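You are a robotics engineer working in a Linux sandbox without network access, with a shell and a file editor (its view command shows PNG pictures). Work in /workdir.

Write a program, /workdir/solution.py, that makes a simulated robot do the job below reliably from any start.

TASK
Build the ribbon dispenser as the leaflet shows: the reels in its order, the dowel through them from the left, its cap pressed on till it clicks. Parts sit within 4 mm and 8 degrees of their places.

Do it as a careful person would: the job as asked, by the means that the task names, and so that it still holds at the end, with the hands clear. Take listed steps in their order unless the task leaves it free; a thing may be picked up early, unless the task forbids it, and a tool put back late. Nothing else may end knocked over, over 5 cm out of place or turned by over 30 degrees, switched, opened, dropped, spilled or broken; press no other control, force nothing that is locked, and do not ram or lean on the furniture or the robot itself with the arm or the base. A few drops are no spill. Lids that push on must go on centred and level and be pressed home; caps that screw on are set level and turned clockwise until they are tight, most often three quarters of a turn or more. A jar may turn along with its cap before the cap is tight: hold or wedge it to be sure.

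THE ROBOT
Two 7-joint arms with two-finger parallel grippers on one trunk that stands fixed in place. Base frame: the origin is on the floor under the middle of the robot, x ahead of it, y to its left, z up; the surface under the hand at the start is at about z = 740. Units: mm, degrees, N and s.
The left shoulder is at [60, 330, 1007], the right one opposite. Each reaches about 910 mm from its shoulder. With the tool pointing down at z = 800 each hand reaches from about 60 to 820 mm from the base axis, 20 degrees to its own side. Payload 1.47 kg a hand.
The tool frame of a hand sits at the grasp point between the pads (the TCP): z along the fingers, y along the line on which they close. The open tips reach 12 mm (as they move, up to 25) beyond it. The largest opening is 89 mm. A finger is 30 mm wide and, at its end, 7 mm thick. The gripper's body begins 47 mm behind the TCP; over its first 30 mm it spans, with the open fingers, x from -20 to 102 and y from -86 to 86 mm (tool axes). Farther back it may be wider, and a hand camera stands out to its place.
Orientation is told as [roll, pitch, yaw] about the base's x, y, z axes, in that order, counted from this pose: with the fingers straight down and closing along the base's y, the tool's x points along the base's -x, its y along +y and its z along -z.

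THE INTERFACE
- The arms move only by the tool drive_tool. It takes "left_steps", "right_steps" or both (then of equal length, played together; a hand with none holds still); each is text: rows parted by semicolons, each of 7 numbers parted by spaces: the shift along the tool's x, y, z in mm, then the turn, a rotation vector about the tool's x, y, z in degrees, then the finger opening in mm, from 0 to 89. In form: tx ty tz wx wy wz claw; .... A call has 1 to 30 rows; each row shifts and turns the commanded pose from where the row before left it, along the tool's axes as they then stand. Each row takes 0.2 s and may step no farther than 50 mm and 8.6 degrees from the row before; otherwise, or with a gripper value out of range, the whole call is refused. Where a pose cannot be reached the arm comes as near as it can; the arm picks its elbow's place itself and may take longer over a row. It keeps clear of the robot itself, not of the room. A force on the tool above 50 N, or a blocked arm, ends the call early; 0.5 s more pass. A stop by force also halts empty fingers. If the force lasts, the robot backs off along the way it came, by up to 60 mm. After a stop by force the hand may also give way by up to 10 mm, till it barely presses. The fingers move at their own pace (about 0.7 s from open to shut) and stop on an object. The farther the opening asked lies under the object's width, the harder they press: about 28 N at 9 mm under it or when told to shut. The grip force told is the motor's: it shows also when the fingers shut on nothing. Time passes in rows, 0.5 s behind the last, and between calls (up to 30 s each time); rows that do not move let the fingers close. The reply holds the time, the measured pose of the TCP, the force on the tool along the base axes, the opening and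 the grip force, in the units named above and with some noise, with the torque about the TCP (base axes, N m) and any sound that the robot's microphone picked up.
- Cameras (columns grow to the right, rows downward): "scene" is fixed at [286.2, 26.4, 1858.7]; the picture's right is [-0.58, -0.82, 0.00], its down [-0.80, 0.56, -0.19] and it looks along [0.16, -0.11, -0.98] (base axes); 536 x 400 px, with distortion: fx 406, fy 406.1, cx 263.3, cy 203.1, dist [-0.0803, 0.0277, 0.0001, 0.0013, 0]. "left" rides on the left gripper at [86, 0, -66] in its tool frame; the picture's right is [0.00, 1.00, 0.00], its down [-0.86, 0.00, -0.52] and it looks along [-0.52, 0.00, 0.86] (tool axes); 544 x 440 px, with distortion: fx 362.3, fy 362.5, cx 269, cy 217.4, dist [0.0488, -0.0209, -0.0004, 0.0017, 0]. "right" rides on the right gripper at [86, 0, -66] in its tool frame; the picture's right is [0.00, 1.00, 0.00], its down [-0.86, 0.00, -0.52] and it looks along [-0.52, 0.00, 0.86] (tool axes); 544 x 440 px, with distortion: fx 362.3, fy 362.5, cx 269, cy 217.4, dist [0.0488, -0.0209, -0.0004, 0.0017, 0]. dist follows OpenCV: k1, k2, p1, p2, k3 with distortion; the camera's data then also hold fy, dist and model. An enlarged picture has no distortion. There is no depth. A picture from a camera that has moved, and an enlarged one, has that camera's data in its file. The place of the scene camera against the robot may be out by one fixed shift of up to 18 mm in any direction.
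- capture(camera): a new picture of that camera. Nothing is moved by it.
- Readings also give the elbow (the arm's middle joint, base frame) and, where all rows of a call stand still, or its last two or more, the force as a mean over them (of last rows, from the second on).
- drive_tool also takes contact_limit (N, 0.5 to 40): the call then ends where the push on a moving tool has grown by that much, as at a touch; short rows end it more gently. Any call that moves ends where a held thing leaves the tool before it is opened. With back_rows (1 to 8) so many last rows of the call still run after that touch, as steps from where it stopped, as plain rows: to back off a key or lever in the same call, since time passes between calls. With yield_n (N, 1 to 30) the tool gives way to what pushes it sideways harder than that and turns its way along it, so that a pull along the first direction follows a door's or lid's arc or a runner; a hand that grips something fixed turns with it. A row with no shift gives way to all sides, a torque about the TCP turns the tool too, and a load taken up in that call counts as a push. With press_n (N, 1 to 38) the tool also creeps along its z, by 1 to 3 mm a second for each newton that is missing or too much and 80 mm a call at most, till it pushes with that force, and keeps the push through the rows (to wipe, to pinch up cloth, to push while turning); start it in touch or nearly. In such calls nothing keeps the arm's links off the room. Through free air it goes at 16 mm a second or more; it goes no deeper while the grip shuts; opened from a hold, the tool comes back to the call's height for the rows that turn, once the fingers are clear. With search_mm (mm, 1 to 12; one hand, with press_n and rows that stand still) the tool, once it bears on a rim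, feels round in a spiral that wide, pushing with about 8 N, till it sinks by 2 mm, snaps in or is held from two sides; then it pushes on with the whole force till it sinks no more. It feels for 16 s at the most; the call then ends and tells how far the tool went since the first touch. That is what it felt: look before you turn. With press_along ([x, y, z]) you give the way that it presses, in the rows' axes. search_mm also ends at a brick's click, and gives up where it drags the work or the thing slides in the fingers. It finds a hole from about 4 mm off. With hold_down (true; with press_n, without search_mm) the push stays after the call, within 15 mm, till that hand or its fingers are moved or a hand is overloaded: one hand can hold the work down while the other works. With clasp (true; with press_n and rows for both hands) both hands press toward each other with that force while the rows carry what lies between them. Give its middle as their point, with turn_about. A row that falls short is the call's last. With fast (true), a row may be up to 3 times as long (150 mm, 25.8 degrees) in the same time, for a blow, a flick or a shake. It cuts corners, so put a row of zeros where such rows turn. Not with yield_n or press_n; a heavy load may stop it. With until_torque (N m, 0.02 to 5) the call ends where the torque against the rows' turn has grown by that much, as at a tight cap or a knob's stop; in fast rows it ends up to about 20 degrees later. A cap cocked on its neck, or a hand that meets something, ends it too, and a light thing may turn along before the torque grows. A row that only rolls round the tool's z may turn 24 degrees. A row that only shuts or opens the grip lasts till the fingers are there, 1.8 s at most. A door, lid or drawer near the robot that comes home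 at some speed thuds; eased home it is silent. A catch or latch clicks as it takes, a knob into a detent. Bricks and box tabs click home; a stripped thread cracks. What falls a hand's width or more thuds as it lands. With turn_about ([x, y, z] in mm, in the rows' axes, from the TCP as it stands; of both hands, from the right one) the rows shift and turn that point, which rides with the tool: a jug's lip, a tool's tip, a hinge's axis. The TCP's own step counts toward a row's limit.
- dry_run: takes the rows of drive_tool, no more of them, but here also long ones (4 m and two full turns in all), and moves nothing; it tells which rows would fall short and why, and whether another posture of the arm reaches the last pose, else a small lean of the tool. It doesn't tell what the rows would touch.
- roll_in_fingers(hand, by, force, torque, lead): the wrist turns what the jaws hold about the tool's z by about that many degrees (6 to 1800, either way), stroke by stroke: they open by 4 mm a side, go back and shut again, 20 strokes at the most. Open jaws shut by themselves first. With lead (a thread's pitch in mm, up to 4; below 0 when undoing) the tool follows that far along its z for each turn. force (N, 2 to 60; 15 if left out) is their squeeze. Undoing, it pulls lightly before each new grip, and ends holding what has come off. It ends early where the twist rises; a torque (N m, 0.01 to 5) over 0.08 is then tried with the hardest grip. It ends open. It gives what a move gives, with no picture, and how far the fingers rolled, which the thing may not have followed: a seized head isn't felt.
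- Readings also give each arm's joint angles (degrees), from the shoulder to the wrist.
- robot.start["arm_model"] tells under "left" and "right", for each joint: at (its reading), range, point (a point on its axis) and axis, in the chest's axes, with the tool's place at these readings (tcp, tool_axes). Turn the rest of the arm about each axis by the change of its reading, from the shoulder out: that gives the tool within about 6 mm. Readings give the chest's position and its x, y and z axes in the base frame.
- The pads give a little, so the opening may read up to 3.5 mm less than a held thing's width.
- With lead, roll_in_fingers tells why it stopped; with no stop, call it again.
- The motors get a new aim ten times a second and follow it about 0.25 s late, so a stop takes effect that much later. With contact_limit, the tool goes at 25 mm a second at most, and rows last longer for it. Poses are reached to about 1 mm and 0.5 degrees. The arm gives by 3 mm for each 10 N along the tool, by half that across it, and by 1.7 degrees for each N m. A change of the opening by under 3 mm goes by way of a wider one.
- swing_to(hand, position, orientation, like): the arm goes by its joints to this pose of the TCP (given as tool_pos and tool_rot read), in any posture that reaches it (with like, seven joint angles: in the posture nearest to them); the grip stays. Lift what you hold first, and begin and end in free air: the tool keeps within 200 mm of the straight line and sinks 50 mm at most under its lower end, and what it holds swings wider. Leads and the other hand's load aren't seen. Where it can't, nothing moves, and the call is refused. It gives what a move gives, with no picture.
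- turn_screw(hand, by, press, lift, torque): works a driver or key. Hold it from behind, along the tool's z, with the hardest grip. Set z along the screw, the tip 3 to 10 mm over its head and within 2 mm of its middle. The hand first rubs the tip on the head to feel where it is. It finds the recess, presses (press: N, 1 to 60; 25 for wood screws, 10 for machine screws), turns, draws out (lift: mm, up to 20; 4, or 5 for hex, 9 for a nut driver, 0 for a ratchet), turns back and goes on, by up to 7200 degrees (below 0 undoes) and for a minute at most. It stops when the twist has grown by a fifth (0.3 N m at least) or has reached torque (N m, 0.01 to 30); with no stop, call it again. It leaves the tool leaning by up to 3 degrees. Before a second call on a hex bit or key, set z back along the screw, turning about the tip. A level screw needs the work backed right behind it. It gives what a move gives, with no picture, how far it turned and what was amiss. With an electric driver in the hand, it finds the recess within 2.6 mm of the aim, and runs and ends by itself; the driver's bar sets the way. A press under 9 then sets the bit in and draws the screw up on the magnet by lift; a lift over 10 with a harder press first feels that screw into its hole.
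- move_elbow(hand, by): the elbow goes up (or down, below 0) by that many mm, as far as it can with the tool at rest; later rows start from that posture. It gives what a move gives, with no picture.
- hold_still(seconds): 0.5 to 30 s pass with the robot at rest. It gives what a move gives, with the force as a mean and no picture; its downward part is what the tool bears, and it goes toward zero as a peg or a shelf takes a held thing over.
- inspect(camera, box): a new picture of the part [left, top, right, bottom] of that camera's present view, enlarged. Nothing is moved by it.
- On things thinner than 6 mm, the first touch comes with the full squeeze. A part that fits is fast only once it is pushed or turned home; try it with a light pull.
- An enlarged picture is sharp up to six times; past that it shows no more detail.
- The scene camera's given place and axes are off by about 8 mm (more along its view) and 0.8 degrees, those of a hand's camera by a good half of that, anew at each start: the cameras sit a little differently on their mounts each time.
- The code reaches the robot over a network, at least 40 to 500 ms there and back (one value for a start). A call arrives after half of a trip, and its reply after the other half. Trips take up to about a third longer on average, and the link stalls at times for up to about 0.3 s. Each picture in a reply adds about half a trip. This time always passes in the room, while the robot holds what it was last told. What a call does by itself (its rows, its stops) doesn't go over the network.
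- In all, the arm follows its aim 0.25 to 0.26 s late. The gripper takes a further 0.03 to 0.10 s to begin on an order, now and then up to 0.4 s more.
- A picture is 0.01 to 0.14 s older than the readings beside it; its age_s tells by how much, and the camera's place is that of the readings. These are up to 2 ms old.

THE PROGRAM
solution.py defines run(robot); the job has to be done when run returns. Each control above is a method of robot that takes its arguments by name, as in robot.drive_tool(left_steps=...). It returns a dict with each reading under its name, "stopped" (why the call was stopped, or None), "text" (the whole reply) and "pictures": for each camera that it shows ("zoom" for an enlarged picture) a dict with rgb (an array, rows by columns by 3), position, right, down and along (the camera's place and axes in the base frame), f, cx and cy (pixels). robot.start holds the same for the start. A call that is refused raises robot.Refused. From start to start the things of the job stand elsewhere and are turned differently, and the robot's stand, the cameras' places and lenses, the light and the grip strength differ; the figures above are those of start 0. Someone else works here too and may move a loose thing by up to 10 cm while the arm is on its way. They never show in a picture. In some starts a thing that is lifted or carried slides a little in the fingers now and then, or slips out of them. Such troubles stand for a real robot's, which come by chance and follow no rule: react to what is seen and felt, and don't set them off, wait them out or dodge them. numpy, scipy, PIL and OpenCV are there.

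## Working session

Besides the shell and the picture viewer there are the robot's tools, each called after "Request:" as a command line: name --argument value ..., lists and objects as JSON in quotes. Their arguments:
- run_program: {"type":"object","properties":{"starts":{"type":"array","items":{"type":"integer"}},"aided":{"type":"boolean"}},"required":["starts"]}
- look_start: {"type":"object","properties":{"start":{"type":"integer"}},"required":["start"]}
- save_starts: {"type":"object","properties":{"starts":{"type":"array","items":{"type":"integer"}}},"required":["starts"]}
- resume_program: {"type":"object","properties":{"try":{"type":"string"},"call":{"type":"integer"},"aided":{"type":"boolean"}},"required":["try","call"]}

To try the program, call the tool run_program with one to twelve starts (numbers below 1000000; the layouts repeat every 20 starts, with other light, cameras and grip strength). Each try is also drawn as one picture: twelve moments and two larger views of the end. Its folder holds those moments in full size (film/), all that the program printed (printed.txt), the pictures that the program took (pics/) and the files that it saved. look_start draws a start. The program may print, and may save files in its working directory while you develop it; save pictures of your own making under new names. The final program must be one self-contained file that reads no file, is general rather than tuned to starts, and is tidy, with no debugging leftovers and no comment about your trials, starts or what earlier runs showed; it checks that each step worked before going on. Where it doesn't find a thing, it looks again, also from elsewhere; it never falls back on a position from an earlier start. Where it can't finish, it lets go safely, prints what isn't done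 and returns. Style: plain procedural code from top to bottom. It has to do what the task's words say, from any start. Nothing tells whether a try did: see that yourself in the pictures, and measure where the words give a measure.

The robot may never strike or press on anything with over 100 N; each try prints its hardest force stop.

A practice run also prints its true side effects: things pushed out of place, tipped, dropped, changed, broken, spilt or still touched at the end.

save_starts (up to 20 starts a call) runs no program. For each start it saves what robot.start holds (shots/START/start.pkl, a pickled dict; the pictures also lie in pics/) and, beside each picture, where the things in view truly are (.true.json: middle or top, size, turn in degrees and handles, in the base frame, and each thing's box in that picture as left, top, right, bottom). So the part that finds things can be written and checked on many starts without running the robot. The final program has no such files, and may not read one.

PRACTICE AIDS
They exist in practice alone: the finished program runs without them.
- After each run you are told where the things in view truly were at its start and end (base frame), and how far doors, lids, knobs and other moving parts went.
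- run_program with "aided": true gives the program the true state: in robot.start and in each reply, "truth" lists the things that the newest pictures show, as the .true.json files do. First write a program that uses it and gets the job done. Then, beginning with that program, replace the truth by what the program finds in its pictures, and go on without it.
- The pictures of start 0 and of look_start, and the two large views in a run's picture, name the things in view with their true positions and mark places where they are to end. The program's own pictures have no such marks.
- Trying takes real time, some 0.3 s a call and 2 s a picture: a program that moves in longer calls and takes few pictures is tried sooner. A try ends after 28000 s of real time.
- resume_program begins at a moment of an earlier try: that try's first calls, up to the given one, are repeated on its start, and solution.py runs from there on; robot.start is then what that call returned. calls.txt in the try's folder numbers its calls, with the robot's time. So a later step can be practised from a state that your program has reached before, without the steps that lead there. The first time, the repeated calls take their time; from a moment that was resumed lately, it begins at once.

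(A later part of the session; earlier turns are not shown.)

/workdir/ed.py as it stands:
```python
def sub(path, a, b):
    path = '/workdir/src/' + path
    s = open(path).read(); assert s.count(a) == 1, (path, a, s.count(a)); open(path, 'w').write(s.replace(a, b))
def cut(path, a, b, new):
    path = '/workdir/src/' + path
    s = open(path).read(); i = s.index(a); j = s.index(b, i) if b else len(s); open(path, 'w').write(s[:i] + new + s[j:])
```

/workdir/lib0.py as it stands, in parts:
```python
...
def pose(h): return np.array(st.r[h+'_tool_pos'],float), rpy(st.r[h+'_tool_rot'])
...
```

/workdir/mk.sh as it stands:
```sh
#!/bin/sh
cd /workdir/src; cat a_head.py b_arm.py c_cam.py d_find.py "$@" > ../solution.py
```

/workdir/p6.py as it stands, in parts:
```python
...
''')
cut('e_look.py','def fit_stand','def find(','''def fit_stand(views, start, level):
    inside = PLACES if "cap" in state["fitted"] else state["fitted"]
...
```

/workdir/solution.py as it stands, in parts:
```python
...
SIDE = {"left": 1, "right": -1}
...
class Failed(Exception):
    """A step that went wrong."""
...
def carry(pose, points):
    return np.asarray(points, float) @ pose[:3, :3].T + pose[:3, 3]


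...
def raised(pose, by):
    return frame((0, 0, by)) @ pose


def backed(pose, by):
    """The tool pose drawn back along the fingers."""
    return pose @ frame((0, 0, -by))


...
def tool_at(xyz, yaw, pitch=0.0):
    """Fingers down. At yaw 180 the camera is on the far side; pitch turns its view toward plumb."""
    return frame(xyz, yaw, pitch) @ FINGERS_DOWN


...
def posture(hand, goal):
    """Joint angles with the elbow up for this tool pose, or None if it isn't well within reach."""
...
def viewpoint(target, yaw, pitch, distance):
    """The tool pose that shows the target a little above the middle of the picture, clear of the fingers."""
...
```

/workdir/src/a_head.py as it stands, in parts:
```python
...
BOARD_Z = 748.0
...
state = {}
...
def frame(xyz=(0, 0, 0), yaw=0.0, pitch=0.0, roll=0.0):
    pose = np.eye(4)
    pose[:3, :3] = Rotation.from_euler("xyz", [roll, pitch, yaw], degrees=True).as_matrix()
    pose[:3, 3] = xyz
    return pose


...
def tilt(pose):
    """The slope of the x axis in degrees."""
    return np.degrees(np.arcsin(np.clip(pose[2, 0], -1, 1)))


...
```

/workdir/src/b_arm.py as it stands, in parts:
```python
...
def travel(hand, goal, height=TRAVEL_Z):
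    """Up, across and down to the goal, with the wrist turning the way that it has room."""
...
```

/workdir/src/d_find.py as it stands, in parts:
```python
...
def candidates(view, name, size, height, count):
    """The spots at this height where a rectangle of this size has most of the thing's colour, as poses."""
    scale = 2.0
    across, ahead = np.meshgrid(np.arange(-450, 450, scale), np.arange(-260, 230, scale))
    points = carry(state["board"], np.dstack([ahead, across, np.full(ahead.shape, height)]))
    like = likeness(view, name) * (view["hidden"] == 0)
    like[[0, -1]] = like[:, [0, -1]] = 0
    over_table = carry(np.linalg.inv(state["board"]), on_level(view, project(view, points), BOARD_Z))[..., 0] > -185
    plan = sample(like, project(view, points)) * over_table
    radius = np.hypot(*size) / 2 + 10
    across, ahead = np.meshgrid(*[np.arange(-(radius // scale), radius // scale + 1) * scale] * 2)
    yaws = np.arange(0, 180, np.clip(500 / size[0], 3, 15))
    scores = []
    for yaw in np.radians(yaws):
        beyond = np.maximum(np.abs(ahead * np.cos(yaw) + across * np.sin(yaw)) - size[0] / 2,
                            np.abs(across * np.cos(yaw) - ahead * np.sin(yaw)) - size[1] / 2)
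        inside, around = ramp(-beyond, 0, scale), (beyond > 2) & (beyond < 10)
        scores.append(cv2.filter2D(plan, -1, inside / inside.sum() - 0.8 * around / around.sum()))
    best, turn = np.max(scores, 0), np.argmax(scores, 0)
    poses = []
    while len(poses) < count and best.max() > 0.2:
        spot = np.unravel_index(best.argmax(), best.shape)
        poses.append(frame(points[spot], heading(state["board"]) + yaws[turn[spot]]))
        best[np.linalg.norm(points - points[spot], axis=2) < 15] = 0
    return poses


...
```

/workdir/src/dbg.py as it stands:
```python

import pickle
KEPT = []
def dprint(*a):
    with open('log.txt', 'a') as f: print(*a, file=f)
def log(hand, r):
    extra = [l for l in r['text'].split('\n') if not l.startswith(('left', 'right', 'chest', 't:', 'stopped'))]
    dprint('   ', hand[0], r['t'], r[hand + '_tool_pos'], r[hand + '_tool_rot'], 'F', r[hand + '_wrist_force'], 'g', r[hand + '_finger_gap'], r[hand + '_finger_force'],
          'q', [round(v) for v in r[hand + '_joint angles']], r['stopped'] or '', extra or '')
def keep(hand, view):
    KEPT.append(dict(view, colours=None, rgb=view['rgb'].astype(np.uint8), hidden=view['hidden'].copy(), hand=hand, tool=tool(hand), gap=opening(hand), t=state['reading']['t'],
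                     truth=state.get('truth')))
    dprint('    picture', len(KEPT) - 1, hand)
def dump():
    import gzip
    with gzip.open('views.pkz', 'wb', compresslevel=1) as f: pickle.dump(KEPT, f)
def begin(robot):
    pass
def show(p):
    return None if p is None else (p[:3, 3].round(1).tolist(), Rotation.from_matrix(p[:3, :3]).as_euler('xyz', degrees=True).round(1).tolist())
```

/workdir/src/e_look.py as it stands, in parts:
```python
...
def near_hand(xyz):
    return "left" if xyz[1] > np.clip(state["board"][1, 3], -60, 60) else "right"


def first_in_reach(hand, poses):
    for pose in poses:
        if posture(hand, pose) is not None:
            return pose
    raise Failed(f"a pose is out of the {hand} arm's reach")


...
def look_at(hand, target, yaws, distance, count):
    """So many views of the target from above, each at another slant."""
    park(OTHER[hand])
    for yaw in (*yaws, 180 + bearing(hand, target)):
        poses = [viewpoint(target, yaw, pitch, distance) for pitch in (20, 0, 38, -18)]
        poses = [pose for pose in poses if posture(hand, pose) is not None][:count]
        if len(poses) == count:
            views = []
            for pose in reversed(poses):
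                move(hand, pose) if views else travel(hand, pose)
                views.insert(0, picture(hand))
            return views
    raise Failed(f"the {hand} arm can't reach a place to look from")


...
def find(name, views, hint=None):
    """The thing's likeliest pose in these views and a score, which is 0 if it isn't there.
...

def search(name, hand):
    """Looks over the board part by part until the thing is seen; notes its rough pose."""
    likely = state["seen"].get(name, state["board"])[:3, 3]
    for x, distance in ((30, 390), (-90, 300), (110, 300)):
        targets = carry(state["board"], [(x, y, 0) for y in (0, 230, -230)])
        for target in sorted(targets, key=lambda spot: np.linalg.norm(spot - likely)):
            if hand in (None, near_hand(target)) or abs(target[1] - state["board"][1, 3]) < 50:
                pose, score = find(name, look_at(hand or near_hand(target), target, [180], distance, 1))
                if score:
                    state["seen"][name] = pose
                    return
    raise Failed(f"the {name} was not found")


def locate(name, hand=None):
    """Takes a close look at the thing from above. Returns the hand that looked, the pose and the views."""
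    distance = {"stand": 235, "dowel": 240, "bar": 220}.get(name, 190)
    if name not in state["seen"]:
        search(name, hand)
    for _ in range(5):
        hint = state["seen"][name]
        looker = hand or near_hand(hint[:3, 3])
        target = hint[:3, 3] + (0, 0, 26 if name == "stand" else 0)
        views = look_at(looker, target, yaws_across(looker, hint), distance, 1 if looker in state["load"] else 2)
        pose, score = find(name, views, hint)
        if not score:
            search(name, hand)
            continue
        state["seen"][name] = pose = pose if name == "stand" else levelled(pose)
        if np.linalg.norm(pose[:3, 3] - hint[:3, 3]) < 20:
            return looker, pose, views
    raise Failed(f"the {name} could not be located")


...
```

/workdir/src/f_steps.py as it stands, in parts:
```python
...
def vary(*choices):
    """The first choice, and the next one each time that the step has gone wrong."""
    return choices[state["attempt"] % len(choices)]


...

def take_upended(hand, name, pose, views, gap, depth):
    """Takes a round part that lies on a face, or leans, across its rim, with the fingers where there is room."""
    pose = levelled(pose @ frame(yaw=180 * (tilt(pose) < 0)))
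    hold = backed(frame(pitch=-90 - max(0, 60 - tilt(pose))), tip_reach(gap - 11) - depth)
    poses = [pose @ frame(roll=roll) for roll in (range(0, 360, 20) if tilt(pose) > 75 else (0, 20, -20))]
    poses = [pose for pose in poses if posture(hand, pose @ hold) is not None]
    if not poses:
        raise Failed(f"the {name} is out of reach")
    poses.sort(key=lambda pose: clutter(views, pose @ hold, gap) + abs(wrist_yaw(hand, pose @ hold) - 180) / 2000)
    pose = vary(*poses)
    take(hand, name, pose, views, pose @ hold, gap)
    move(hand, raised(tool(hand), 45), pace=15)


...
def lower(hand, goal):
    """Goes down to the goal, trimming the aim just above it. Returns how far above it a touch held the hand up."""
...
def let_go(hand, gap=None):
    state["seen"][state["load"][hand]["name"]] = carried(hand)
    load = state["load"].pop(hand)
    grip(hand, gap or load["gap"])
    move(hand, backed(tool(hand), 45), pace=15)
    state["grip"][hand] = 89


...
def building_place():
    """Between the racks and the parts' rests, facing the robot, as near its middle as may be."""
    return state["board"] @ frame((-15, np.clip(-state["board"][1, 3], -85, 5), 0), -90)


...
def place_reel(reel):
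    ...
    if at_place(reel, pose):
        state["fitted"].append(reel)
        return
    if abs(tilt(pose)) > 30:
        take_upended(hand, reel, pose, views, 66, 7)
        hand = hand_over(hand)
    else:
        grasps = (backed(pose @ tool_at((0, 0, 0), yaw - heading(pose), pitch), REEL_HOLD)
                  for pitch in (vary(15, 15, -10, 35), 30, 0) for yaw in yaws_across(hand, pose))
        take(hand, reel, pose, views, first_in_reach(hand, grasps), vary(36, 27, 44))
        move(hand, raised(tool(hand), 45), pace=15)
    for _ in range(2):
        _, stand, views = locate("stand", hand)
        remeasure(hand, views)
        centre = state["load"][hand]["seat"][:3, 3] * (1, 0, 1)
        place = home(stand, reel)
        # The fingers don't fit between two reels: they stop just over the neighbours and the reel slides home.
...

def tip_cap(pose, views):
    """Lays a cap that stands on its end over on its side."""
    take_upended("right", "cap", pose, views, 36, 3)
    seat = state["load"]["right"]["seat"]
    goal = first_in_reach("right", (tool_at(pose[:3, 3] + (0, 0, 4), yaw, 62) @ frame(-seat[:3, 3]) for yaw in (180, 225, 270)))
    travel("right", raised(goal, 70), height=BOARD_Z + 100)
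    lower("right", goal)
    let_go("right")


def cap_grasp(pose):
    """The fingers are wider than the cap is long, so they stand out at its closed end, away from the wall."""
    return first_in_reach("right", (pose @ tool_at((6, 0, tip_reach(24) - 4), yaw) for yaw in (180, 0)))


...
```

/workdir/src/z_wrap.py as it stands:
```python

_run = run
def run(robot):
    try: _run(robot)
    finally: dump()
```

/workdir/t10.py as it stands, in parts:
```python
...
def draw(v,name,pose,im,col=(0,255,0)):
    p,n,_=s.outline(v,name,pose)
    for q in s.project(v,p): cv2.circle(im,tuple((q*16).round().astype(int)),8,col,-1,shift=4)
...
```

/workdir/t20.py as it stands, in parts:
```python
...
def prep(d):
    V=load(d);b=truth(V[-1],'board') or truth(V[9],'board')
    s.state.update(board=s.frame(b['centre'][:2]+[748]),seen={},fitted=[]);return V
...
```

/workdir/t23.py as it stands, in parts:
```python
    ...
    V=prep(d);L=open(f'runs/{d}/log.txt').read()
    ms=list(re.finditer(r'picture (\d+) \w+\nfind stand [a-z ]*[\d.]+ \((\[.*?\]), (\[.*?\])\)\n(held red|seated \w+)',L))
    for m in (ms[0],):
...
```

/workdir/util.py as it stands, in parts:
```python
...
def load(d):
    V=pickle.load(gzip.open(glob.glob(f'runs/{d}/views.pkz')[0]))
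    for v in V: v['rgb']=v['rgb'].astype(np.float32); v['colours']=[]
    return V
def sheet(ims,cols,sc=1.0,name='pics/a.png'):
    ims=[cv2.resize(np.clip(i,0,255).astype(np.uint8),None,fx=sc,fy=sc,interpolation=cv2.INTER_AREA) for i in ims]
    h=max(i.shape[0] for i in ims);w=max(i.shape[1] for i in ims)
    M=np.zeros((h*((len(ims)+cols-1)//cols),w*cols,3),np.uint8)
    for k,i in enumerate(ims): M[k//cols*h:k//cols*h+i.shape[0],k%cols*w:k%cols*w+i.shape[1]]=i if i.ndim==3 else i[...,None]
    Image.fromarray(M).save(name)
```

Request:
run_program --starts '[1,14,2,8]' --aided true

```text
start 1: the program ran to its end; ended at 850 s after 478 calls; force stops 0; side effects: none; picture: runs/016_start1/film.png
truly, at the start (base frame, mm): ribbon stand middle [474.0, -91.0, 774.0], turned 68.0 degrees; red satin reel middle [501.0, 261.0, 781.0], turned -180.0 degrees; orange satin reel middle [501.0, -262.0, 781.0], turned -180.0 degrees; yellow satin reel middle [501.0, 171.0, 781.0], turned -180.0 degrees; green satin reel middle [501.0, 306.0, 781.0], turned -180.0 degrees; blue satin reel middle [501.0, -307.0, 781.0], turned -180.0 degrees; purple satin reel middle [501.0, -217.0, 781.0], turned -180.0 degrees; pink satin reel middle [501.0, 216.0, 781.0], turned -180.0 degrees; long dowel middle [346.0, 211.0, 765.0], turned -86.0 degrees; guide bar middle [286.0, -32.0, 761.0], turned -90.0 degrees; dowel cap middle [346.0, -252.0, 764.0], turned -90.0 degrees; grey project board middle [391.0, -12.0, 757.0], turned -90.0 degrees; leaflet middle [715.0, -71.0, 873.0], turned -85.0 degrees
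truly, at the end (base frame, mm): ribbon stand middle [377.0, -10.0, 774.0], turned -90.0 degrees; red satin reel middle [386.0, 60.0, 782.0], turned 180.0 degrees; orange satin reel middle [384.0, 37.0, 782.0], turned 180.0 degrees; yellow satin reel middle [386.0, 13.0, 781.0], turned 180.0 degrees; green satin reel middle [385.0, -10.0, 781.0], turned -179.0 degrees; blue satin reel middle [385.0, -34.0, 782.0], turned -180.0 degrees; purple satin reel middle [385.0, -57.0, 781.0], turned 180.0 degrees; pink satin reel middle [385.0, -80.0, 782.0], turned -179.0 degrees; long dowel middle [384.0, -6.0, 781.0], turned -1.0 degrees; guide bar middle [345.0, -10.0, 793.0], turned -90.0 degrees; dowel cap middle [383.0, -112.0, 781.0], turned 179.0 degrees
Trouble: the stand slipped out of the fingers
Trouble: the cap slipped out of the fingers
Trouble: the bar slipped out of the fingers
Trouble: the fingers met something on the way to the bar
The dispenser is built.

start 14: the program ran to its end; ended at 961 s after 518 calls; force stops 0; side effects: none; picture: runs/016_start14/film.png
truly, at the start (base frame, mm): ribbon stand middle [529.0, -182.0, 774.0], turned 66.0 degrees; red satin reel middle [562.0, 110.0, 781.0], turned -178.0 degrees; orange satin reel middle [555.0, -413.0, 781.0], turned -178.0 degrees; yellow satin reel middle [561.0, 20.0, 781.0], turned -178.0 degrees; green satin reel middle [562.0, 155.0, 781.0], turned -178.0 degrees; blue satin reel middle [555.0, -458.0, 781.0], turned -178.0 degrees; purple satin reel middle [556.0, -368.0, 781.0], turned -178.0 degrees; pink satin reel middle [561.0, 65.0, 781.0], turned -178.0 degrees; long dowel middle [406.0, 62.0, 765.0], turned -86.0 degrees; guide bar middle [343.0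, -180.0, 761.0], turned -91.0 degrees; dowel cap middle [401.0, -402.0, 764.0], turned -91.0 degrees; grey project board middle [448.0, -162.0, 757.0], turned -91.0 degrees; leaflet middle [823.0, -184.0, 873.0], turned -101.0 degrees
truly, at the end (base frame, mm): ribbon stand middle [429.0, -146.0, 774.0], turned -91.0 degrees; red satin reel middle [436.0, -76.0, 782.0], turned 179.0 degrees; orange satin reel middle [437.0, -99.0, 782.0], turned 180.0 degrees; yellow satin reel middle [437.0, -122.0, 782.0], turned 180.0 degrees; green satin reel middle [436.0, -146.0, 782.0], turned 179.0 degrees; blue satin reel middle [436.0, -168.0, 782.0], turned 179.0 degrees; purple satin reel middle [436.0, -192.0, 782.0], turned 180.0 degrees; pink satin reel middle [438.0, -216.0, 781.0], turned 179.0 degrees; long dowel middle [437.0, -142.0, 781.0], turned -1.0 degrees; guide bar middle [343.0, -180.0, 761.0], turned -91.0 degrees; dowel cap middle [407.0, -378.0, 759.0], turned -94.0 degrees; grey project board middle [448.0, -162.0, 757.0], turned -91.0 degrees
Trouble: the red slipped out of the fingers
Trouble: the red slipped out of the fingers
Trouble: the blue slipped out of the fingers
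While clearing up: the left arm was stopped: stopped in row 1 (right hand): the held thing left the tool; the commanded pose is now the measured one
Trouble: the cap slipped out of the fingers
Trouble: a pose is out of the right arm's reach
Trouble: a pose is out of the right arm's reach
Trouble: the fingers met something on the way to the cap
Trouble: a pose is out of the right arm's reach
Trouble: a pose is out of the right arm's reach
Not done: cap, bar

start 2: the program ran to its end; ended at 1322 s after 490 calls; force stops 0; side effects: none; picture: runs/016_start2/film.png
truly, at the start (base frame, mm): ribbon stand middle [621.0, -157.0, 774.0], turned -72.0 degrees; red satin reel middle [659.0, 199.0, 781.0], turned -179.0 degrees; orange satin reel middle [666.0, -323.0, 781.0], turned -179.0 degrees; yellow satin reel middle [661.0, 109.0, 781.0], turned -179.0 degrees; green satin reel middle [659.0, 244.0, 781.0], turned -179.0 degrees; blue satin reel middle [666.0, -368.0, 781.0], turned -179.0 degrees; purple satin reel middle [665.0, -278.0, 781.0], turned -179.0 degrees; pink satin reel middle [660.0, 154.0, 781.0], turned -179.0 degrees; long dowel middle [505.0, 148.0, 765.0], turned -85.0 degrees; guide bar middle [448.0, -96.0, 761.0], turned -89.0 degrees; dowel cap middle [511.0, -316.0, 764.0], turned -89.0 degrees; grey project board middle [553.0, -75.0, 757.0], turned -89.0 degrees
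truly, at the end (base frame, mm): ribbon stand middle [535.0, -65.0, 774.0], turned -89.0 degrees; red satin reel middle [543.0, 7.0, 782.0], turned -179.0 degrees; orange satin reel middle [543.0, -18.0, 782.0], turned -179.0 degrees; yellow satin reel middle [544.0, -40.0, 782.0], turned -178.0 degrees; green satin reel middle [544.0, -65.0, 782.0], turned -179.0 degrees; blue satin reel middle [545.0, -89.0, 782.0], turned -179.0 degrees; purple satin reel middle [544.0, -112.0, 782.0], turned -179.0 degrees; pink satin reel middle [797.0, 11.0, 768.0], turned -172.0 degrees; long dowel middle [505.0, 148.0, 765.0], turned -85.0 degrees; guide bar middle [448.0, -96.0, 761.0], turned -89.0 degrees; dowel cap middle [511.0, -316.0, 764.0], turned -89.0 degrees
Trouble: the stand slipped out of the fingers
Trouble: the pink slipped out of the fingers
Trouble: the pink was not found
Trouble: the pink was not found
Trouble: the pink was not found
Trouble: the pink was not found
Trouble: the pink was not found
Not done: pink, dowel, cap, bar

start 8: the program ran to its end; ended at 820 s after 458 calls; force stops 0; side effects: none; picture: runs/016_start8/film.png
truly, at the start (base frame, mm): ribbon stand middle [540.0, -34.0, 774.0], turned 91.0 degrees; red satin reel middle [651.0, 261.0, 781.0], turned -176.0 degrees; orange satin reel middle [651.0, -261.0, 781.0], turned -176.0 degrees; yellow satin reel middle [651.0, 171.0, 781.0], turned -176.0 degrees; green satin reel middle [651.0, 306.0, 781.0], turned -176.0 degrees; blue satin reel middle [651.0, -306.0, 781.0], turned -176.0 degrees; purple satin reel middle [651.0, -216.0, 781.0], turned -176.0 degrees; pink satin reel middle [651.0, 216.0, 781.0], turned -176.0 degrees; long dowel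 middle [496.0, 212.0, 765.0], turned -86.0 degrees; guide bar middle [436.0, -31.0, 761.0], turned -90.0 degrees; dowel cap middle [496.0, -252.0, 764.0], turned -90.0 degrees; grey project board middle [541.0, -11.0, 757.0], turned -90.0 degrees; leaflet middle [881.0, 76.0, 873.0], turned -97.0 degrees
truly, at the end (base frame, mm): ribbon stand middle [526.0, -9.0, 774.0], turned -89.0 degrees; red satin reel middle [532.0, 62.0, 782.0], turned -179.0 degrees; orange satin reel middle [534.0, 38.0, 781.0], turned -179.0 degrees; yellow satin reel middle [533.0, 15.0, 782.0], turned 0.0 degrees; green satin reel middle [533.0, -10.0, 782.0], turned -179.0 degrees; blue satin reel middle [535.0, -33.0, 782.0], turned -179.0 degrees; purple satin reel middle [536.0, -55.0, 782.0], turned -179.0 degrees; pink satin reel middle [536.0, -79.0, 782.0], turned -179.0 degrees; long dowel middle [533.0, -5.0, 781.0], turned -179.0 degrees; guide bar middle [493.0, -8.0, 793.0], turned -89.0 degrees; dowel cap middle [534.0, -111.0, 781.0], turned 1.0 degrees
Trouble: the red slipped out of the fingers
Trouble: the yellow slipped out of the fingers
Trouble: the cap slipped out of the fingers
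Trouble: the bar slipped out of the fingers
The dispenser is built.
```

```bash
cd /workdir && sed -n '/INJECT cap/,$p' runs/016_start14/log.txt | grep -vE "picture|elbow" | sed -e 's/ q \[[^]]*\]//' | cut -c1-170 | grep -vE "^    [lr] [0-9.]+ .* [0-9.]+ +$" | head -40; echo; grep -n -B7 -A6 "TROUBLE.*blue" runs/016_start14/log.txt | sed -e 's/ q \[[^]]*\]//' | cut -c1-220;  grep -B5 "TROUBLE.*red" runs/016_start14/log.txt | sed -e 's/ q \[[^]]*\]//' | cut -c1-160
```

```text
INJECT cap 0.3 18 (0, 65, 0)
TROUBLE 715.6 the cap slipped out of the fingers
find stand laid out 0.99 ([428.8, -144.8, 748.0], [0.0, 0.0, -90.6])
seated dowel 1.0 [-0.6  0.3  0.   0.   0.  -0. ]
find stand hint 0.98 ([428.9, -144.6, 748.0], [0.0, 0.0, -90.7])
seated dowel 1.0 [-0.4  0.2  0.   0.   0.  -0. ]
find cap anyhow 0.82 ([408.4, -379.6, 759.3], [167.4, 87.2, -165.4])
again cap 0.96 [-0.7  0.4 -0.1 -0.  -0.3  2.1] ([408.0, -379.6, 758.6], [72.8, -89.3, 21.8])
TROUBLE 761.3 a pose is out of the right arm's reach
    r 769.5 [409.0, -376.9, 779.0] [0.8, 0.1, 94.4] F [0.3, 0.3, 0.5] g 23.4 28.1 stopped in row 5 (right hand): the force on the tool changed by as much as was asked; th
find stand hint 0.92 ([428.8, -144.6, 748.0], [0.0, 0.0, -90.6])
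seated dowel 1.0 [-0.2  0.4  0.   0.   0.  -0. ]
find stand hint 0.96 ([428.6, -145.0, 748.0], [0.0, 0.0, -90.6])
seated dowel 1.0 [-0.4  0.4  0.   0.   0.  -0. ]
find cap hint 0.96 ([408.2, -377.6, 758.4], [146.8, -88.2, -51.8])
again cap 0.88 [ 0.5  0.  -0.2  0.  -1.  -0.1] ([408.3, -377.8, 759.0], [-70.7, -88.9, -21.1])
TROUBLE 810.8 a pose is out of the right arm's reach
find stand hint 0.98 ([428.8, -144.9, 748.0], [0.0, 0.0, -90.6])
seated dowel 1.0 [-0.3  0.3  0.   0.   0.  -0. ]
find stand hint 0.99 ([428.8, -145.0, 748.0], [0.0, 0.0, -90.6])
seated dowel 1.0 [-0.6  0.3  0.   0.   0.  -0. ]
find cap hint 1.0 ([407.7, -378.1, 758.1], [-49.6, -88.8, -41.7])
again cap 0.99 [ 0.4 -0.1 -0.  -0.  -0.3  0.7] ([407.8, -378.2, 758.5], [136.8, -89.3, -78.5])
    r 854.4 [408.5, -379.7, 783.5] [0.3, -0.6, 58.3] F [0.0, 0.1, 0.3] g 35.6 0.0 stopped in row 10 (right hand): the force on the tool changed by as much as was asked; t
TROUBLE 856.7 the fingers met something on the way to the cap
find stand hint 0.99 ([428.8, -145.1, 748.0], [0.0, 0.0, -90.6])
seated dowel 1.0 [-0.5  0.4  0.   0.   0.   0. ]
find stand hint 0.99 ([428.7, -145.2, 748.0], [0.0, 0.0, -90.7])
seated dowel 1.0 [-0.6  0.4  0.   0.   0.  -0. ]
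find cap hint 0.94 ([407.5, -378.7, 757.7], [-86.9, -88.8, 46.0])
again cap 0.98 [ 0.4  0.1 -0.1  0.  -0.6 -0.6] ([407.6, -378.9, 758.1], [161.4, -88.1, 64.5])
    r 889.6 [406.7, -379.4, 782.9] [0.7, -1.9, -133.9] F [0.1, 0.6, 1.4] g 35.5 0.1 stopped in row 9 (right hand): the force on the tool changed by as much as was asked; 
TROUBLE 894.0 a pose is out of the right arm's reach
find stand hint 0.99 ([428.9, -145.1, 748.0], [0.0, 0.0, -90.7])
seated dowel 1.0 [-0.6  0.2  0.   0.   0.   0. ]
find stand hint 0.99 ([428.7, -145.1, 748.0], [0.0, 0.0, -90.6])
seated dowel 1.0 [-0.6  0.4  0.   0.   0.   0. ]
find cap hint 0.96 ([406.0, -378.0, 758.2], [-121.4, -89.2, -12.1])
again cap 0.98 [ 0.6  0.2 -0.2  0.  -0.8 -0.9] ([406.3, -378.1, 758.8], [149.8, -89.5, 138.1])
    r 935.7 [407.2, -379.4, 783.5] [0.1, -0.5, -72.2] F [0.0, 0.6, 0.3] g 35.8 0.4 stopped in row 9 (right hand): the force on the tool changed by as much as was asked; t

251-    r 367.6 [531.8, -458.1, 864.1] [-0.1, 14.9, 179.2] F [-0.5, -0.3, -0.5] g 35.9 0.0  
252-    r 368.7 [531.9, -458.1, 864.1] [-0.1, 14.9, 179.7] F [-0.6, -0.4, -0.2] g 35.9 0.0  
253-    r 369.9 [531.7, -456.8, 865.3] [-0.1, 14.9, 179.2] F [-0.2, 0.8, -0.5] g 35.9 0.1  
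254-    r 373.1 [543.2, -456.7, 819.5] [-0.1, 14.9, 179.7] F [0.7, -0.4, 0.4] g 35.9 0.0  
255-    r 374.2 [543.6, -457.7, 821.8] [-0.1, 14.9, 179.2] F [-0.8, 0.6, 0.2] g 35.9 0.0  
256-    r 375.6 [543.5, -457.8, 821.6] [-0.2, 15.2, 179.2] F [-0.2, 0.6, 1.1] g 17.8 28.1  
257-    r 377.5 [544.2, -457.2, 867.2] [-0.2, 15.2, 179.2] F [-0.4, -0.5, 0.0] g 0.0 22.8  
258:TROUBLE 377.5 the blue slipped out of the fingers
259-    l 378.5 [381.1, 429.6, 997.3] [0.3, 0.4, 179.5] F [-0.1, -0.6, 0.0] g 88.6 0.0 stopped in row 1 (right hand): the held thing left the tool; the commanded pose is now the measured one 
260-    l 379.6 [381.1, 429.6, 997.3] [0.3, 0.4, 179.5] F [0.5, 0.2, 0.1] g 88.6 0.1  
261-    r 380.9 [544.1, -457.2, 867.1] [-0.2, 15.2, 179.2] F [0.2, -0.2, 0.2] g 3.8 0.1  
262-    r 382.1 [544.1, -457.5, 868.0] [-0.2, 15.2, 179.2] F [-0.2, -0.1, 0.5] g 3.8 0.1  
263-    r 385.7 [427.3, -158.4, 927.5] [0.1, 0.2, 178.7] F [-0.3, 0.4, 0.0] g 88.8 0.0  
264-    picture 47 right
    l 159.6 [550.2, 110.2, 822.3] [0.5, 15.0, 179.3] F [-0.1, 0.0, -1.0] g 35.7 0.0  
    l 160.7 [550.7, 109.2, 822.2] [0.0, 14.9, 179.1] F [0.7, -0.1, -0.4] g 35.7 0.1  
    l 161.8 [550.7, 109.2, 822.2] [0.0, 14.9, 178.7] F [-0.1, 0.3, 0.7] g 35.7 0.1  
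    l 163.2 [550.5, 109.0, 823.4] [0.1, 15.0, 178.7] F [-0.3, -0.4, 2.5] g 18.0 28.1  
    l 165.3 [549.5, 108.5, 867.2] [0.1, 15.1, 178.7] F [0.3, 0.2, 0.2] g 0.0 22.5 stopped in row 6 (left hand): the held thing left the tool; the commanded pose
TROUBLE 165.3 the red slipped out of the fingers
--
held red 0.95 [ 0.   0.4  0.1 -0.  -0.1 -0. ]
    l 191.8 [436.4, -86.2, 888.9] [0.1, -0.2, 178.9] F [0.2, -0.1, 0.2] g 17.8 27.7  
    l 192.9 [436.5, -89.6, 890.0] [0.0, 0.3, 178.8] F [-0.8, -0.3, 0.4] g 17.8 27.7  
    l 196.3 [439.6, -90.0, 844.6] [0.1, -0.2, 178.8] F [-0.2, 0.4, 0.2] g 17.8 28.5  
    l 197.4 [436.1, -88.8, 844.1] [0.1, -0.2, 178.8] F [-0.2, 0.2, 0.8] g 3.6 3.3  
TROUBLE 197.4 the red slipped out of the fingers
```

View /workdir/runs/016_start2/film.png

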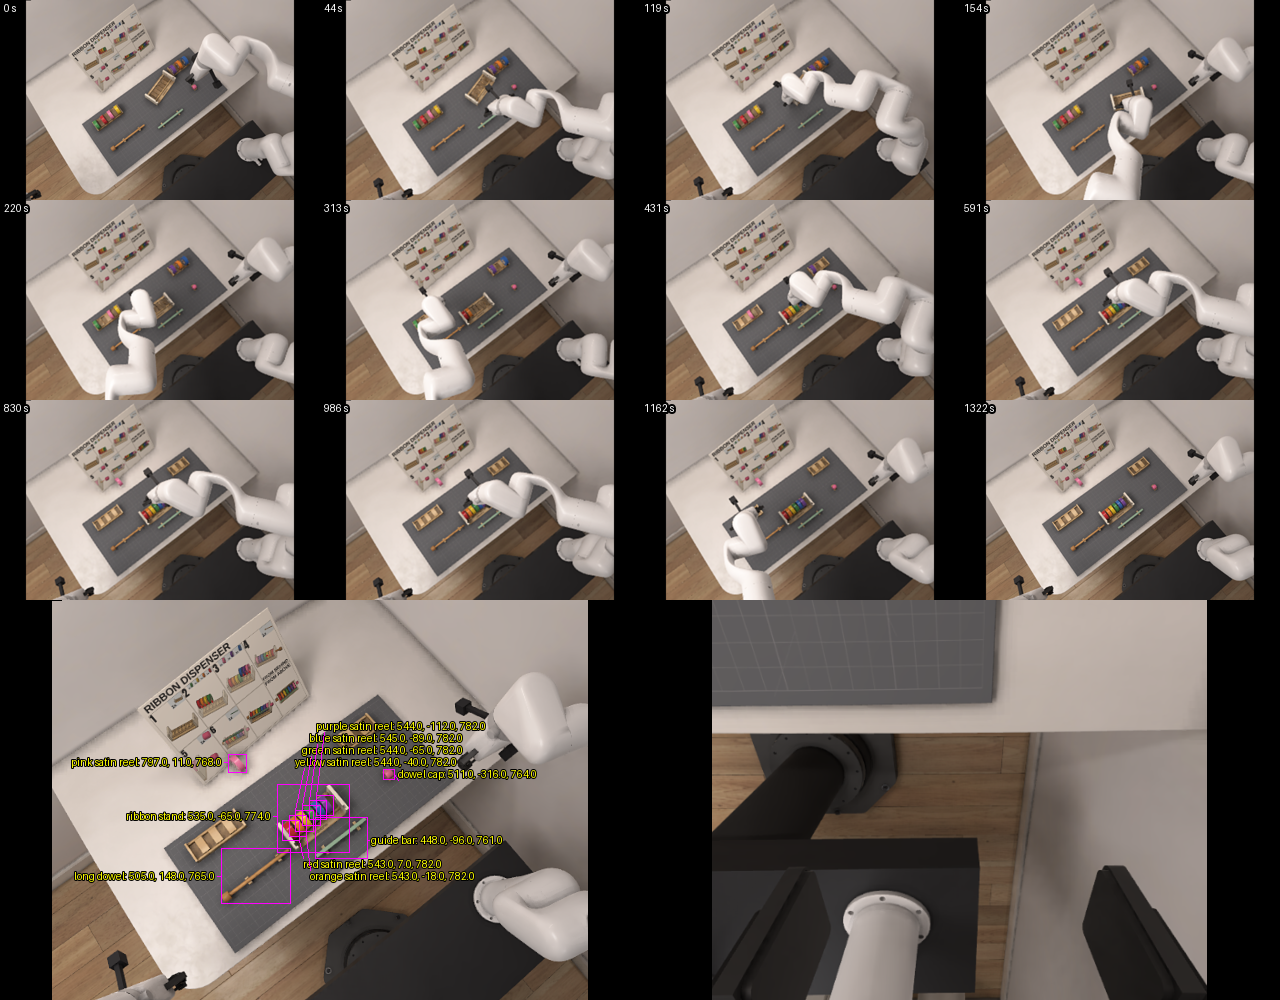

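```bash
cd /workdir && python - <<'E'
from ed import *
sub('d_find.py','np.meshgrid(np.arange(-450, 450, scale), np.arange(-260, 230, scale))','np.meshgrid(np.arange(-470, 470, scale), np.arange(-260, 350, scale))')
sub('e_look.py','for pitch in (20, 0, 38, -18)]','for pitch in (20, 0, 38, 52, -18)]')
sub('e_look.py','((30, 390), (-90, 300), (110, 300))','((30, 390), (-90, 300), (170, 300))')
E
./mk.sh e_look.py dbg.py f_steps.py z_wrap.py; cat t22.py | head -30; cat > t24.py <<'E'
from t20 import *
V=prep('016_start2'); s.dprint=lambda *a:None
s.state['board']=s.frame((553,-75,748),1)
log=open('runs/016_start2/log.txt').read().split('INJECT pink')[1]
ks=[int(k) for k in re.findall(r'picture (\d+)',log)][:13]
ims=[]
for k in ks:
    p,sc=s.find('pink',[V[k]]); print(k,round(sc,2),s.show(p) if sc else '')
    im=V[k]['rgb'].astype(np.uint8)
    if sc: draw(V[k],'pink',p,im)
    ims.append(im)
sheet(ims[1:],4,0.7)
E
rm -f pics/a.png; python t24.py
```

```text
import pickle,json,numpy as np,solution as s,collections
from solution import *
bad=collections.Counter()
for k in range(20):
    st=pickle.load(open(f'shots/{k}/start.pkl','rb'))
    state.update(arms=st['arm_model'],chest=np.array(st['chest position']))
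    T={x['name']:x for x in json.load(open(f'shots/{k}/pics/000_scene.true.json'))['things']}
    c=np.array(T['grey project board']['centre'][:2]) if 'grey project board' in T else np.array(T['guide bar']['centre'][:2])+(105,20)
    for d in ((0,0),(-25,0),(25,-25),(25,25)):
        B=state['board']=frame((*(c+d),748)); stand=building_place()
        def chk(tag,hand,poses,n=1):
            if sum(posture(hand,p) is not None for p in poses)<n: bad[tag,d]+=1; d==(0,0) and print(k,c,tag,hand)
        def look(tag,hand,pose,dist,z=0):
            t=pose[:3,3]+(0,0,z)
            if not any(sum(posture(hand,viewpoint(t,y,p,dist)) is not None for p in (20,0,38,-18))>=2 for y in (*yaws_across(hand,pose),180+bearing(hand,t))): bad['look '+tag,d]+=1; print(k,d,'look',tag)
        for y in (182,317,-205,-295):
            p=B@frame((110,y,33),90);h=near_hand(p[:3,3]);look('reel',h,p,190)
            chk('reel',h,[backed(tool_at(p[:3,3],yaw,pi),41.5) for pi in (15,30) for yaw in yaws_across(h,p)])
        for h in SIDE:
            look('stand',h,stand,235,26)
            for r in ('red','pink'):
                p=home(stand,r);chk('slot',h,[raised(backed(tool_at(p[:3,3],180,pi),41.5),67) for pi in (0,15,30)])
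            chk('offer',h,[tool_at((470, 30 * SIDE[h], BOARD_Z + 170), -90 * SIDE[h], -50)])
            g=tool_at((470, 30 * SIDE[h], BOARD_Z + 170), -90 * SIDE[h], -50)@frame((0,0,13.7),pitch=90)
            chk('taker',OTHER[h],[backed(g@frame(yaw=y),86) for y in (90,-90)],2)
        p=B@frame((-45,223,17),-90);look('dowel','left',p,240);chk('dowel','left',[p@tool_at((-106,0,15),0)])
        for x in (-212,-3): chk('ready','left',[stand@frame((x,7,35))@tool_at((-106,0,15),0)])
        for pi,x in ((35,-90),(0,-110),(20,-40)): chk(f'dview{pi}','right',[viewpoint(carry(stand,(x,0,26)),180,pi,235)])
        chk('back','right',[stand@tool_at((108,7,45),180)])
        p=B@frame((-45,-240,16),-90);look('cap','right',p,190);chk('cap','right',[p@tool_at((6,0,20),180)])
60 0.0 
61 0.0 
62 0.0 
63 0.0 
64 0.56 ([512.7, -320.8, 779.0], [0.2, 0.2, -5.6])
65 0.0 
66 0.0 
67 0.0 
68 0.0 
69 0.0 
70 0.0 
71 0.0 
72 0.0 
```

View /workdir/pics/a.png

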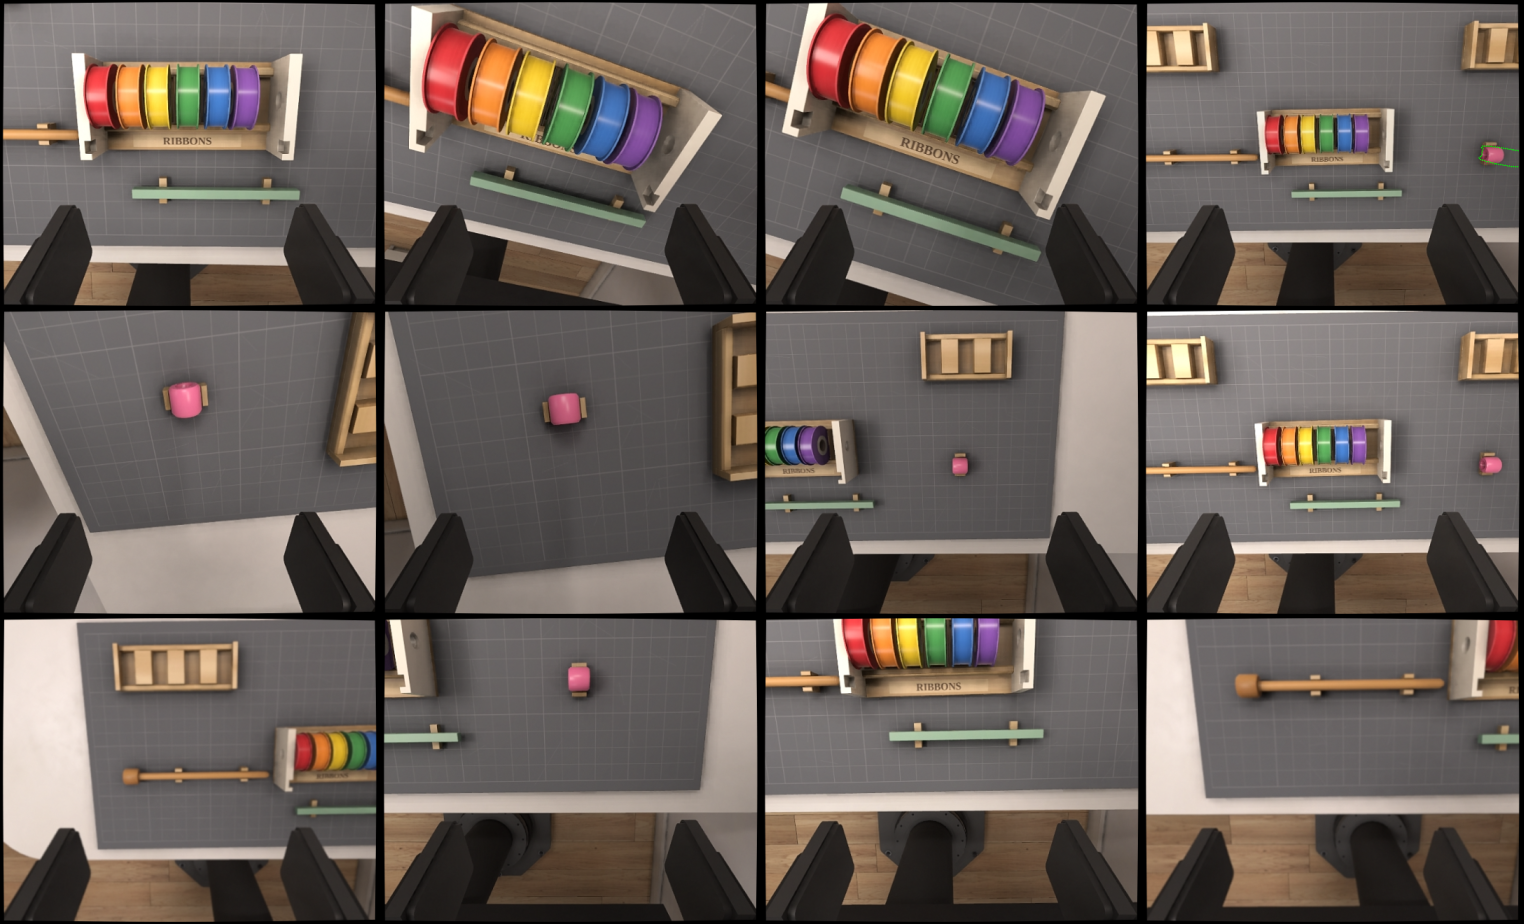

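```bash
cd /workdir && python - <<'E'
import json,numpy as np
for k in range(20):
    T={x['name']:x for x in json.load(open(f'shots/{k}/pics/000_scene.true.json'))['things']}
    if 'leaflet' in T and 'grey project board' in T:
        l=T['leaflet'];b=T['grey project board']
        print(k,np.subtract(l['centre'],b['centre']),{a:l[a] for a in l if a in('size','yaw','tilt','foot_top_z')})
E
sed -n '/INJECT pink/,$p' runs/016_start2/log.txt | grep -n -E "picture|find pink|TROU" | head -40 | tr '\n' ' ' | cut -c1-900
```

```text
1 [324. -59. 116.] {'size': [420.0, 193.0, 265.0], 'yaw': -85.0, 'tilt': 0, 'foot_top_z': [740.0, 1005.0]}
8 [340.  87. 116.] {'size': [420.0, 193.0, 265.0], 'yaw': -97.0, 'tilt': 0, 'foot_top_z': [740.0, 1005.0]}
12 [339. -14. 116.] {'size': [420.0, 193.0, 265.0], 'yaw': -86.0, 'tilt': 0, 'foot_top_z': [740.0, 1005.0]}
13 [381. 103. 116.] {'size': [420.0, 193.0, 265.0], 'yaw': -105.0, 'tilt': 0, 'foot_top_z': [740.0, 1005.0]}
14 [375. -22. 116.] {'size': [420.0, 193.0, 265.0], 'yaw': -101.0, 'tilt': 0, 'foot_top_z': [740.0, 1005.0]}
18 [ 315. -196.  116.] {'size': [420.0, 193.0, 265.0], 'yaw': -87.0, 'tilt': 0, 'foot_top_z': [740.0, 1005.0]}
19 [ 324. -119.  116.] {'size': [420.0, 193.0, 265.0], 'yaw': -85.0, 'tilt': 0, 'foot_top_z': [740.0, 1005.0]}
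4:TROUBLE 533.8 the pink slipped out of the fingers 9:    picture 60 right 11:    picture 61 right 20:    picture 62 right 22:    picture 63 right 23:find pink anyhow 0.0 None 25:    picture 64 right 26:find pink anyhow 0.55 ([512.6, -320.7, 779.0], [0.2, 0.2, -5.6]) 28:    picture 65 right 30:    picture 66 right 31:find pink anyhow 0.5 ([508.3, -329.0, 765.7], [-0.7, 7.4, -5.4]) 33:    picture 67 right 34:find pink anyhow 0.47 ([499.4, -314.6, 779.0], [-0.3, -0.7, 87.8]) 36:    picture 68 right 37:find pink anyhow 0.52 ([513.2, -320.3, 779.0], [0.2, 0.3, -6.3]) 40:    picture 69 left 41:find pink anyhow 0.0 None 44:    picture 70 right 45:find pink anyhow 0.51 ([493.9, -314.7, 779.0], [0.1, -1.3, 91.1]) 47:    picture 71 right 48:find pink anyhow 0.0 None 51:    picture 72 left 52:find pink anyhow 0.0 None 55:    picture 73 right 56:find pink anyhow 0.41 ([501.9, -314.7, 779.0], [-0.2,
```

```bash
cd /workdir && python - <<'E'
from ed import *
cut('e_look.py','def search(name, hand):','def locate(','''def search(name, hand):
    """Looks over the table part by part until the thing is seen clearly; notes its likeliest rough pose."""
    likely = state["seen"].get(name, state["board"])[:3, 3]
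    best = (None, 0.0)
    for x, distance in ((30, 390), (200, 330), (-90, 300)):
        targets = carry(state["board"], [(x, y, 0) for y in (0, 230, -230)])
        for target in sorted(targets, key=lambda spot: np.linalg.norm(spot - likely)):
            if best[1] < 0.72 and (hand in (None, near_hand(target)) or abs(target[1] - state["board"][1, 3]) < 50):
                views = look_at(hand or near_hand(target), target, [180], distance, 1)
                best = max(best, find(name, views), key=lambda found: found[1])
    if not best[1]:
        raise Failed(f"the {name} was not found")
    state["seen"][name] = best[0]


''')
sub('f_steps.py','for pitch in (vary(15, 15, -10, 35), 30, 0) for yaw','for pitch in (vary(15, 15, -10, 35), 30, 0, 48) for yaw')
E
./mk.sh e_look.py dbg.py f_steps.py z_wrap.py; cat > t24.py <<'E'
import pickle,json,numpy as np,solution as s,collections
from solution import *
for k in range(20):
    st=pickle.load(open(f'shots/{k}/start.pkl','rb'))
    state.update(arms=st['arm_model'],chest=np.array(st['chest position']))
    T={x['name']:x for x in json.load(open(f'shots/{k}/pics/000_scene.true.json'))['things']}
    c=np.array(T['grey project board']['centre'][:2]) if 'grey project board' in T else np.array(T['guide bar']['centre'][:2])+(105,20)
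    B=state['board']=frame((*c,748)); stand=building_place()
    o=[]
    for y in (0,230,-230):
        t=carry(B,(200,y,0))
        for h in (SIDE if y==0 else [near_hand(t)]):
            o.append([p for p in (20,0,38,52,-18) if posture(h,viewpoint(t,180,p,330)) is not None][:1])
    t=carry(B,(245,0,20));h=near_hand(t)
    far=[p for p in (20,0,38,52,-18) if posture(h,viewpoint(t,180,p,190)) is not None],[p for p in (15,30,48) if posture(h,backed(tool_at(t,180,p),86)) is not None]
    spot=carry(stand,(200,7,16))
    tips={(p):[y for y in range(90,360,45) if all(posture('right',raised(backed(tool_at(spot,y,p),22),u)) is not None for u in (0,70))] for p in (45,60)}
    print(k,c,o,far,tips)
E
python t24.py
```

```text
0 [ 492. -118.] [[20], [20], [20], [20]] ([20, 0, 38, 52], [15, 30, 48]) {45: [90, 135, 180, 225, 270, 315], 60: [90, 270, 315]}
1 [391. -12.] [[20], [20], [20], [20]] ([20, 0, 38, 52], [15, 30, 48]) {45: [90, 135, 225, 270, 315], 60: []}
2 [553. -75.] [[38], [20], [20], [20]] ([20, 38, 52], [15, 30, 48]) {45: [90, 135, 180, 225, 270, 315], 60: [90, 135, 180, 270, 315]}
3 [604. -80.] [[38], [20], [20], [20]] ([20, 38, 52], [30, 48]) {45: [90, 135, 180, 225, 270, 315], 60: [90, 135, 180, 225, 270]}
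4 [595.  14.] [[20], [38], [20], [20]] ([38, 52], [30, 48]) {45: [90, 135, 180, 225, 270, 315], 60: [90, 135, 225, 270]}
5 [550. -46.] [[20], [20], [20], [20]] ([20, 38, 52], [15, 30, 48]) {45: [90, 135, 225, 270, 315], 60: [90, 135, 270, 315]}
6 [596. -42.] [[38], [20], [20], [20]] ([20, 38, 52], [30, 48]) {45: [90, 135, 225, 270, 315], 60: [90, 135, 225, 270]}
7 [ 399. -104.] [[20], [20], [20], [20]] ([20, 0, 38, 52], [15, 30, 48]) {45: [90, 135, 225, 270], 60: []}
8 [541. -11.] [[20], [20], [20], [20]] ([20, 38, 52], [30, 48]) {45: [90, 135, 180, 225, 270, 315], 60: [90, 135, 270, 315]}
9 [ 495. -112.] [[20], [20], [20], [20]] ([20, 0, 38, 52], [15, 30, 48]) {45: [90, 135, 180, 225, 270, 315], 60: [90, 270, 315]}
10 [543.  -8.] [[20], [20], [20], [20]] ([20, 38, 52], [30, 48]) {45: [90, 135, 180, 225, 270, 315], 60: [90, 135, 270, 315]}
11 [448. -23.] [[20], [20], [20], [20]] ([20, 0, 38, 52], [15, 30, 48]) {45: [90, 135, 225, 270, 315], 60: [90, 270, 315]}
12 [447.   0.] [[20], [20], [20], [20]] ([20, 0, 38, 52], [15, 30, 48]) {45: [90, 135, 225, 270, 315], 60: [90, 135, 270, 315]}
13 [448. -81.] [[20], [20], [20], [20]] ([20, 0, 38, 52], [15, 30, 48]) {45: [90, 135, 225, 270, 315], 60: [90, 270]}
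14 [ 448. -162.] [[20], [20], [20], [20]] ([20, 0, 38, 52], [15, 30, 48]) {45: [90, 135, 225, 270], 60: [90, 270]}
15 [495. -31.] [[20], [20], [20], [20]] ([20, 38, 52], [15, 30, 48]) {45: [90, 135, 225, 270, 315], 60: [90, 135, 270, 315]}
16 [ 552. -118.] [[38], [20], [20], [20]] ([20, 38, 52], [15, 30, 48]) {45: [90, 135, 180, 225, 270, 315], 60: [90, 135, 180, 225, 270, 315]}
17 [446. -18.] [[20], [20], [20], [20]] ([20, 0, 38, 52], [15, 30, 48]) {45: [90, 135, 225, 270, 315], 60: [90, 270, 315]}
18 [447. 126.] [[20], [20], [20], [20]] ([20, 0, 38, 52], [15, 30, 48]) {45: [90, 135, 180, 225, 270, 315], 60: [90, 135, 270, 315]}
19 [398. -56.] [[20], [20], [20], [20]] ([20, 0, 38, 52], [15, 30, 48]) {45: [90, 135, 225, 270, 315], 60: []}
```

```bash
cd /workdir && python - <<'E'
from ed import *
sub('f_steps.py','def take_upended(hand, name, pose, views, gap, depth):','def take_upended(hand, name, pose, views, gap, depth, lean=0):')
sub('f_steps.py','frame(pitch=-90 - max(0, 60 - tilt(pose)))','frame(pitch=-90 - max(lean, 60 - tilt(pose)))')
cut('f_steps.py','def tip_cap','def cap_grasp','''def tip_cap(pose, views):
    """Lays a cap that stands on its end over on its side, to the right of the stand."""
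    take_upended("right", "cap", pose, views, 36, 3, lean=18)
    spot = carry(state["seen"]["stand"], (170, 35, 15))
    centre = state["load"]["right"]["seat"][:3, 3]
    goal = first_in_reach("right", (tool_at(spot, yaw, 45) @ frame(-centre) for yaw in (270, 225)))
    travel("right", raised(goal, 45), height=BOARD_Z + 110)
    lower("right", goal)
    let_go("right")


''')
E
./mk.sh e_look.py dbg.py f_steps.py z_wrap.py; grep -n -E " (71[0-9]|72[0-2])\.[0-9]" runs/016_start14/calls.txt | cut -c1-100 | head; grep -n -E " (53[3-9])\.[0-9]" runs/016_start2/calls.txt | cut -c1-100|head; head -3 runs/016_start2/calls.txt | cut -c1-200
```

```text
375:375 710.3 s drive_tool
376:376 713.7 s drive_tool
377:377 715.6 s drive_tool
378:378 716.8 s drive_tool
379:379 719.1 s drive_tool
270:270 533.8 s drive_tool
271:271 535.0 s drive_tool
272:272 536.2 s drive_tool
1 3.8 s swing_to
2 8.1 s swing_to
3 10.6 s drive_tool
```

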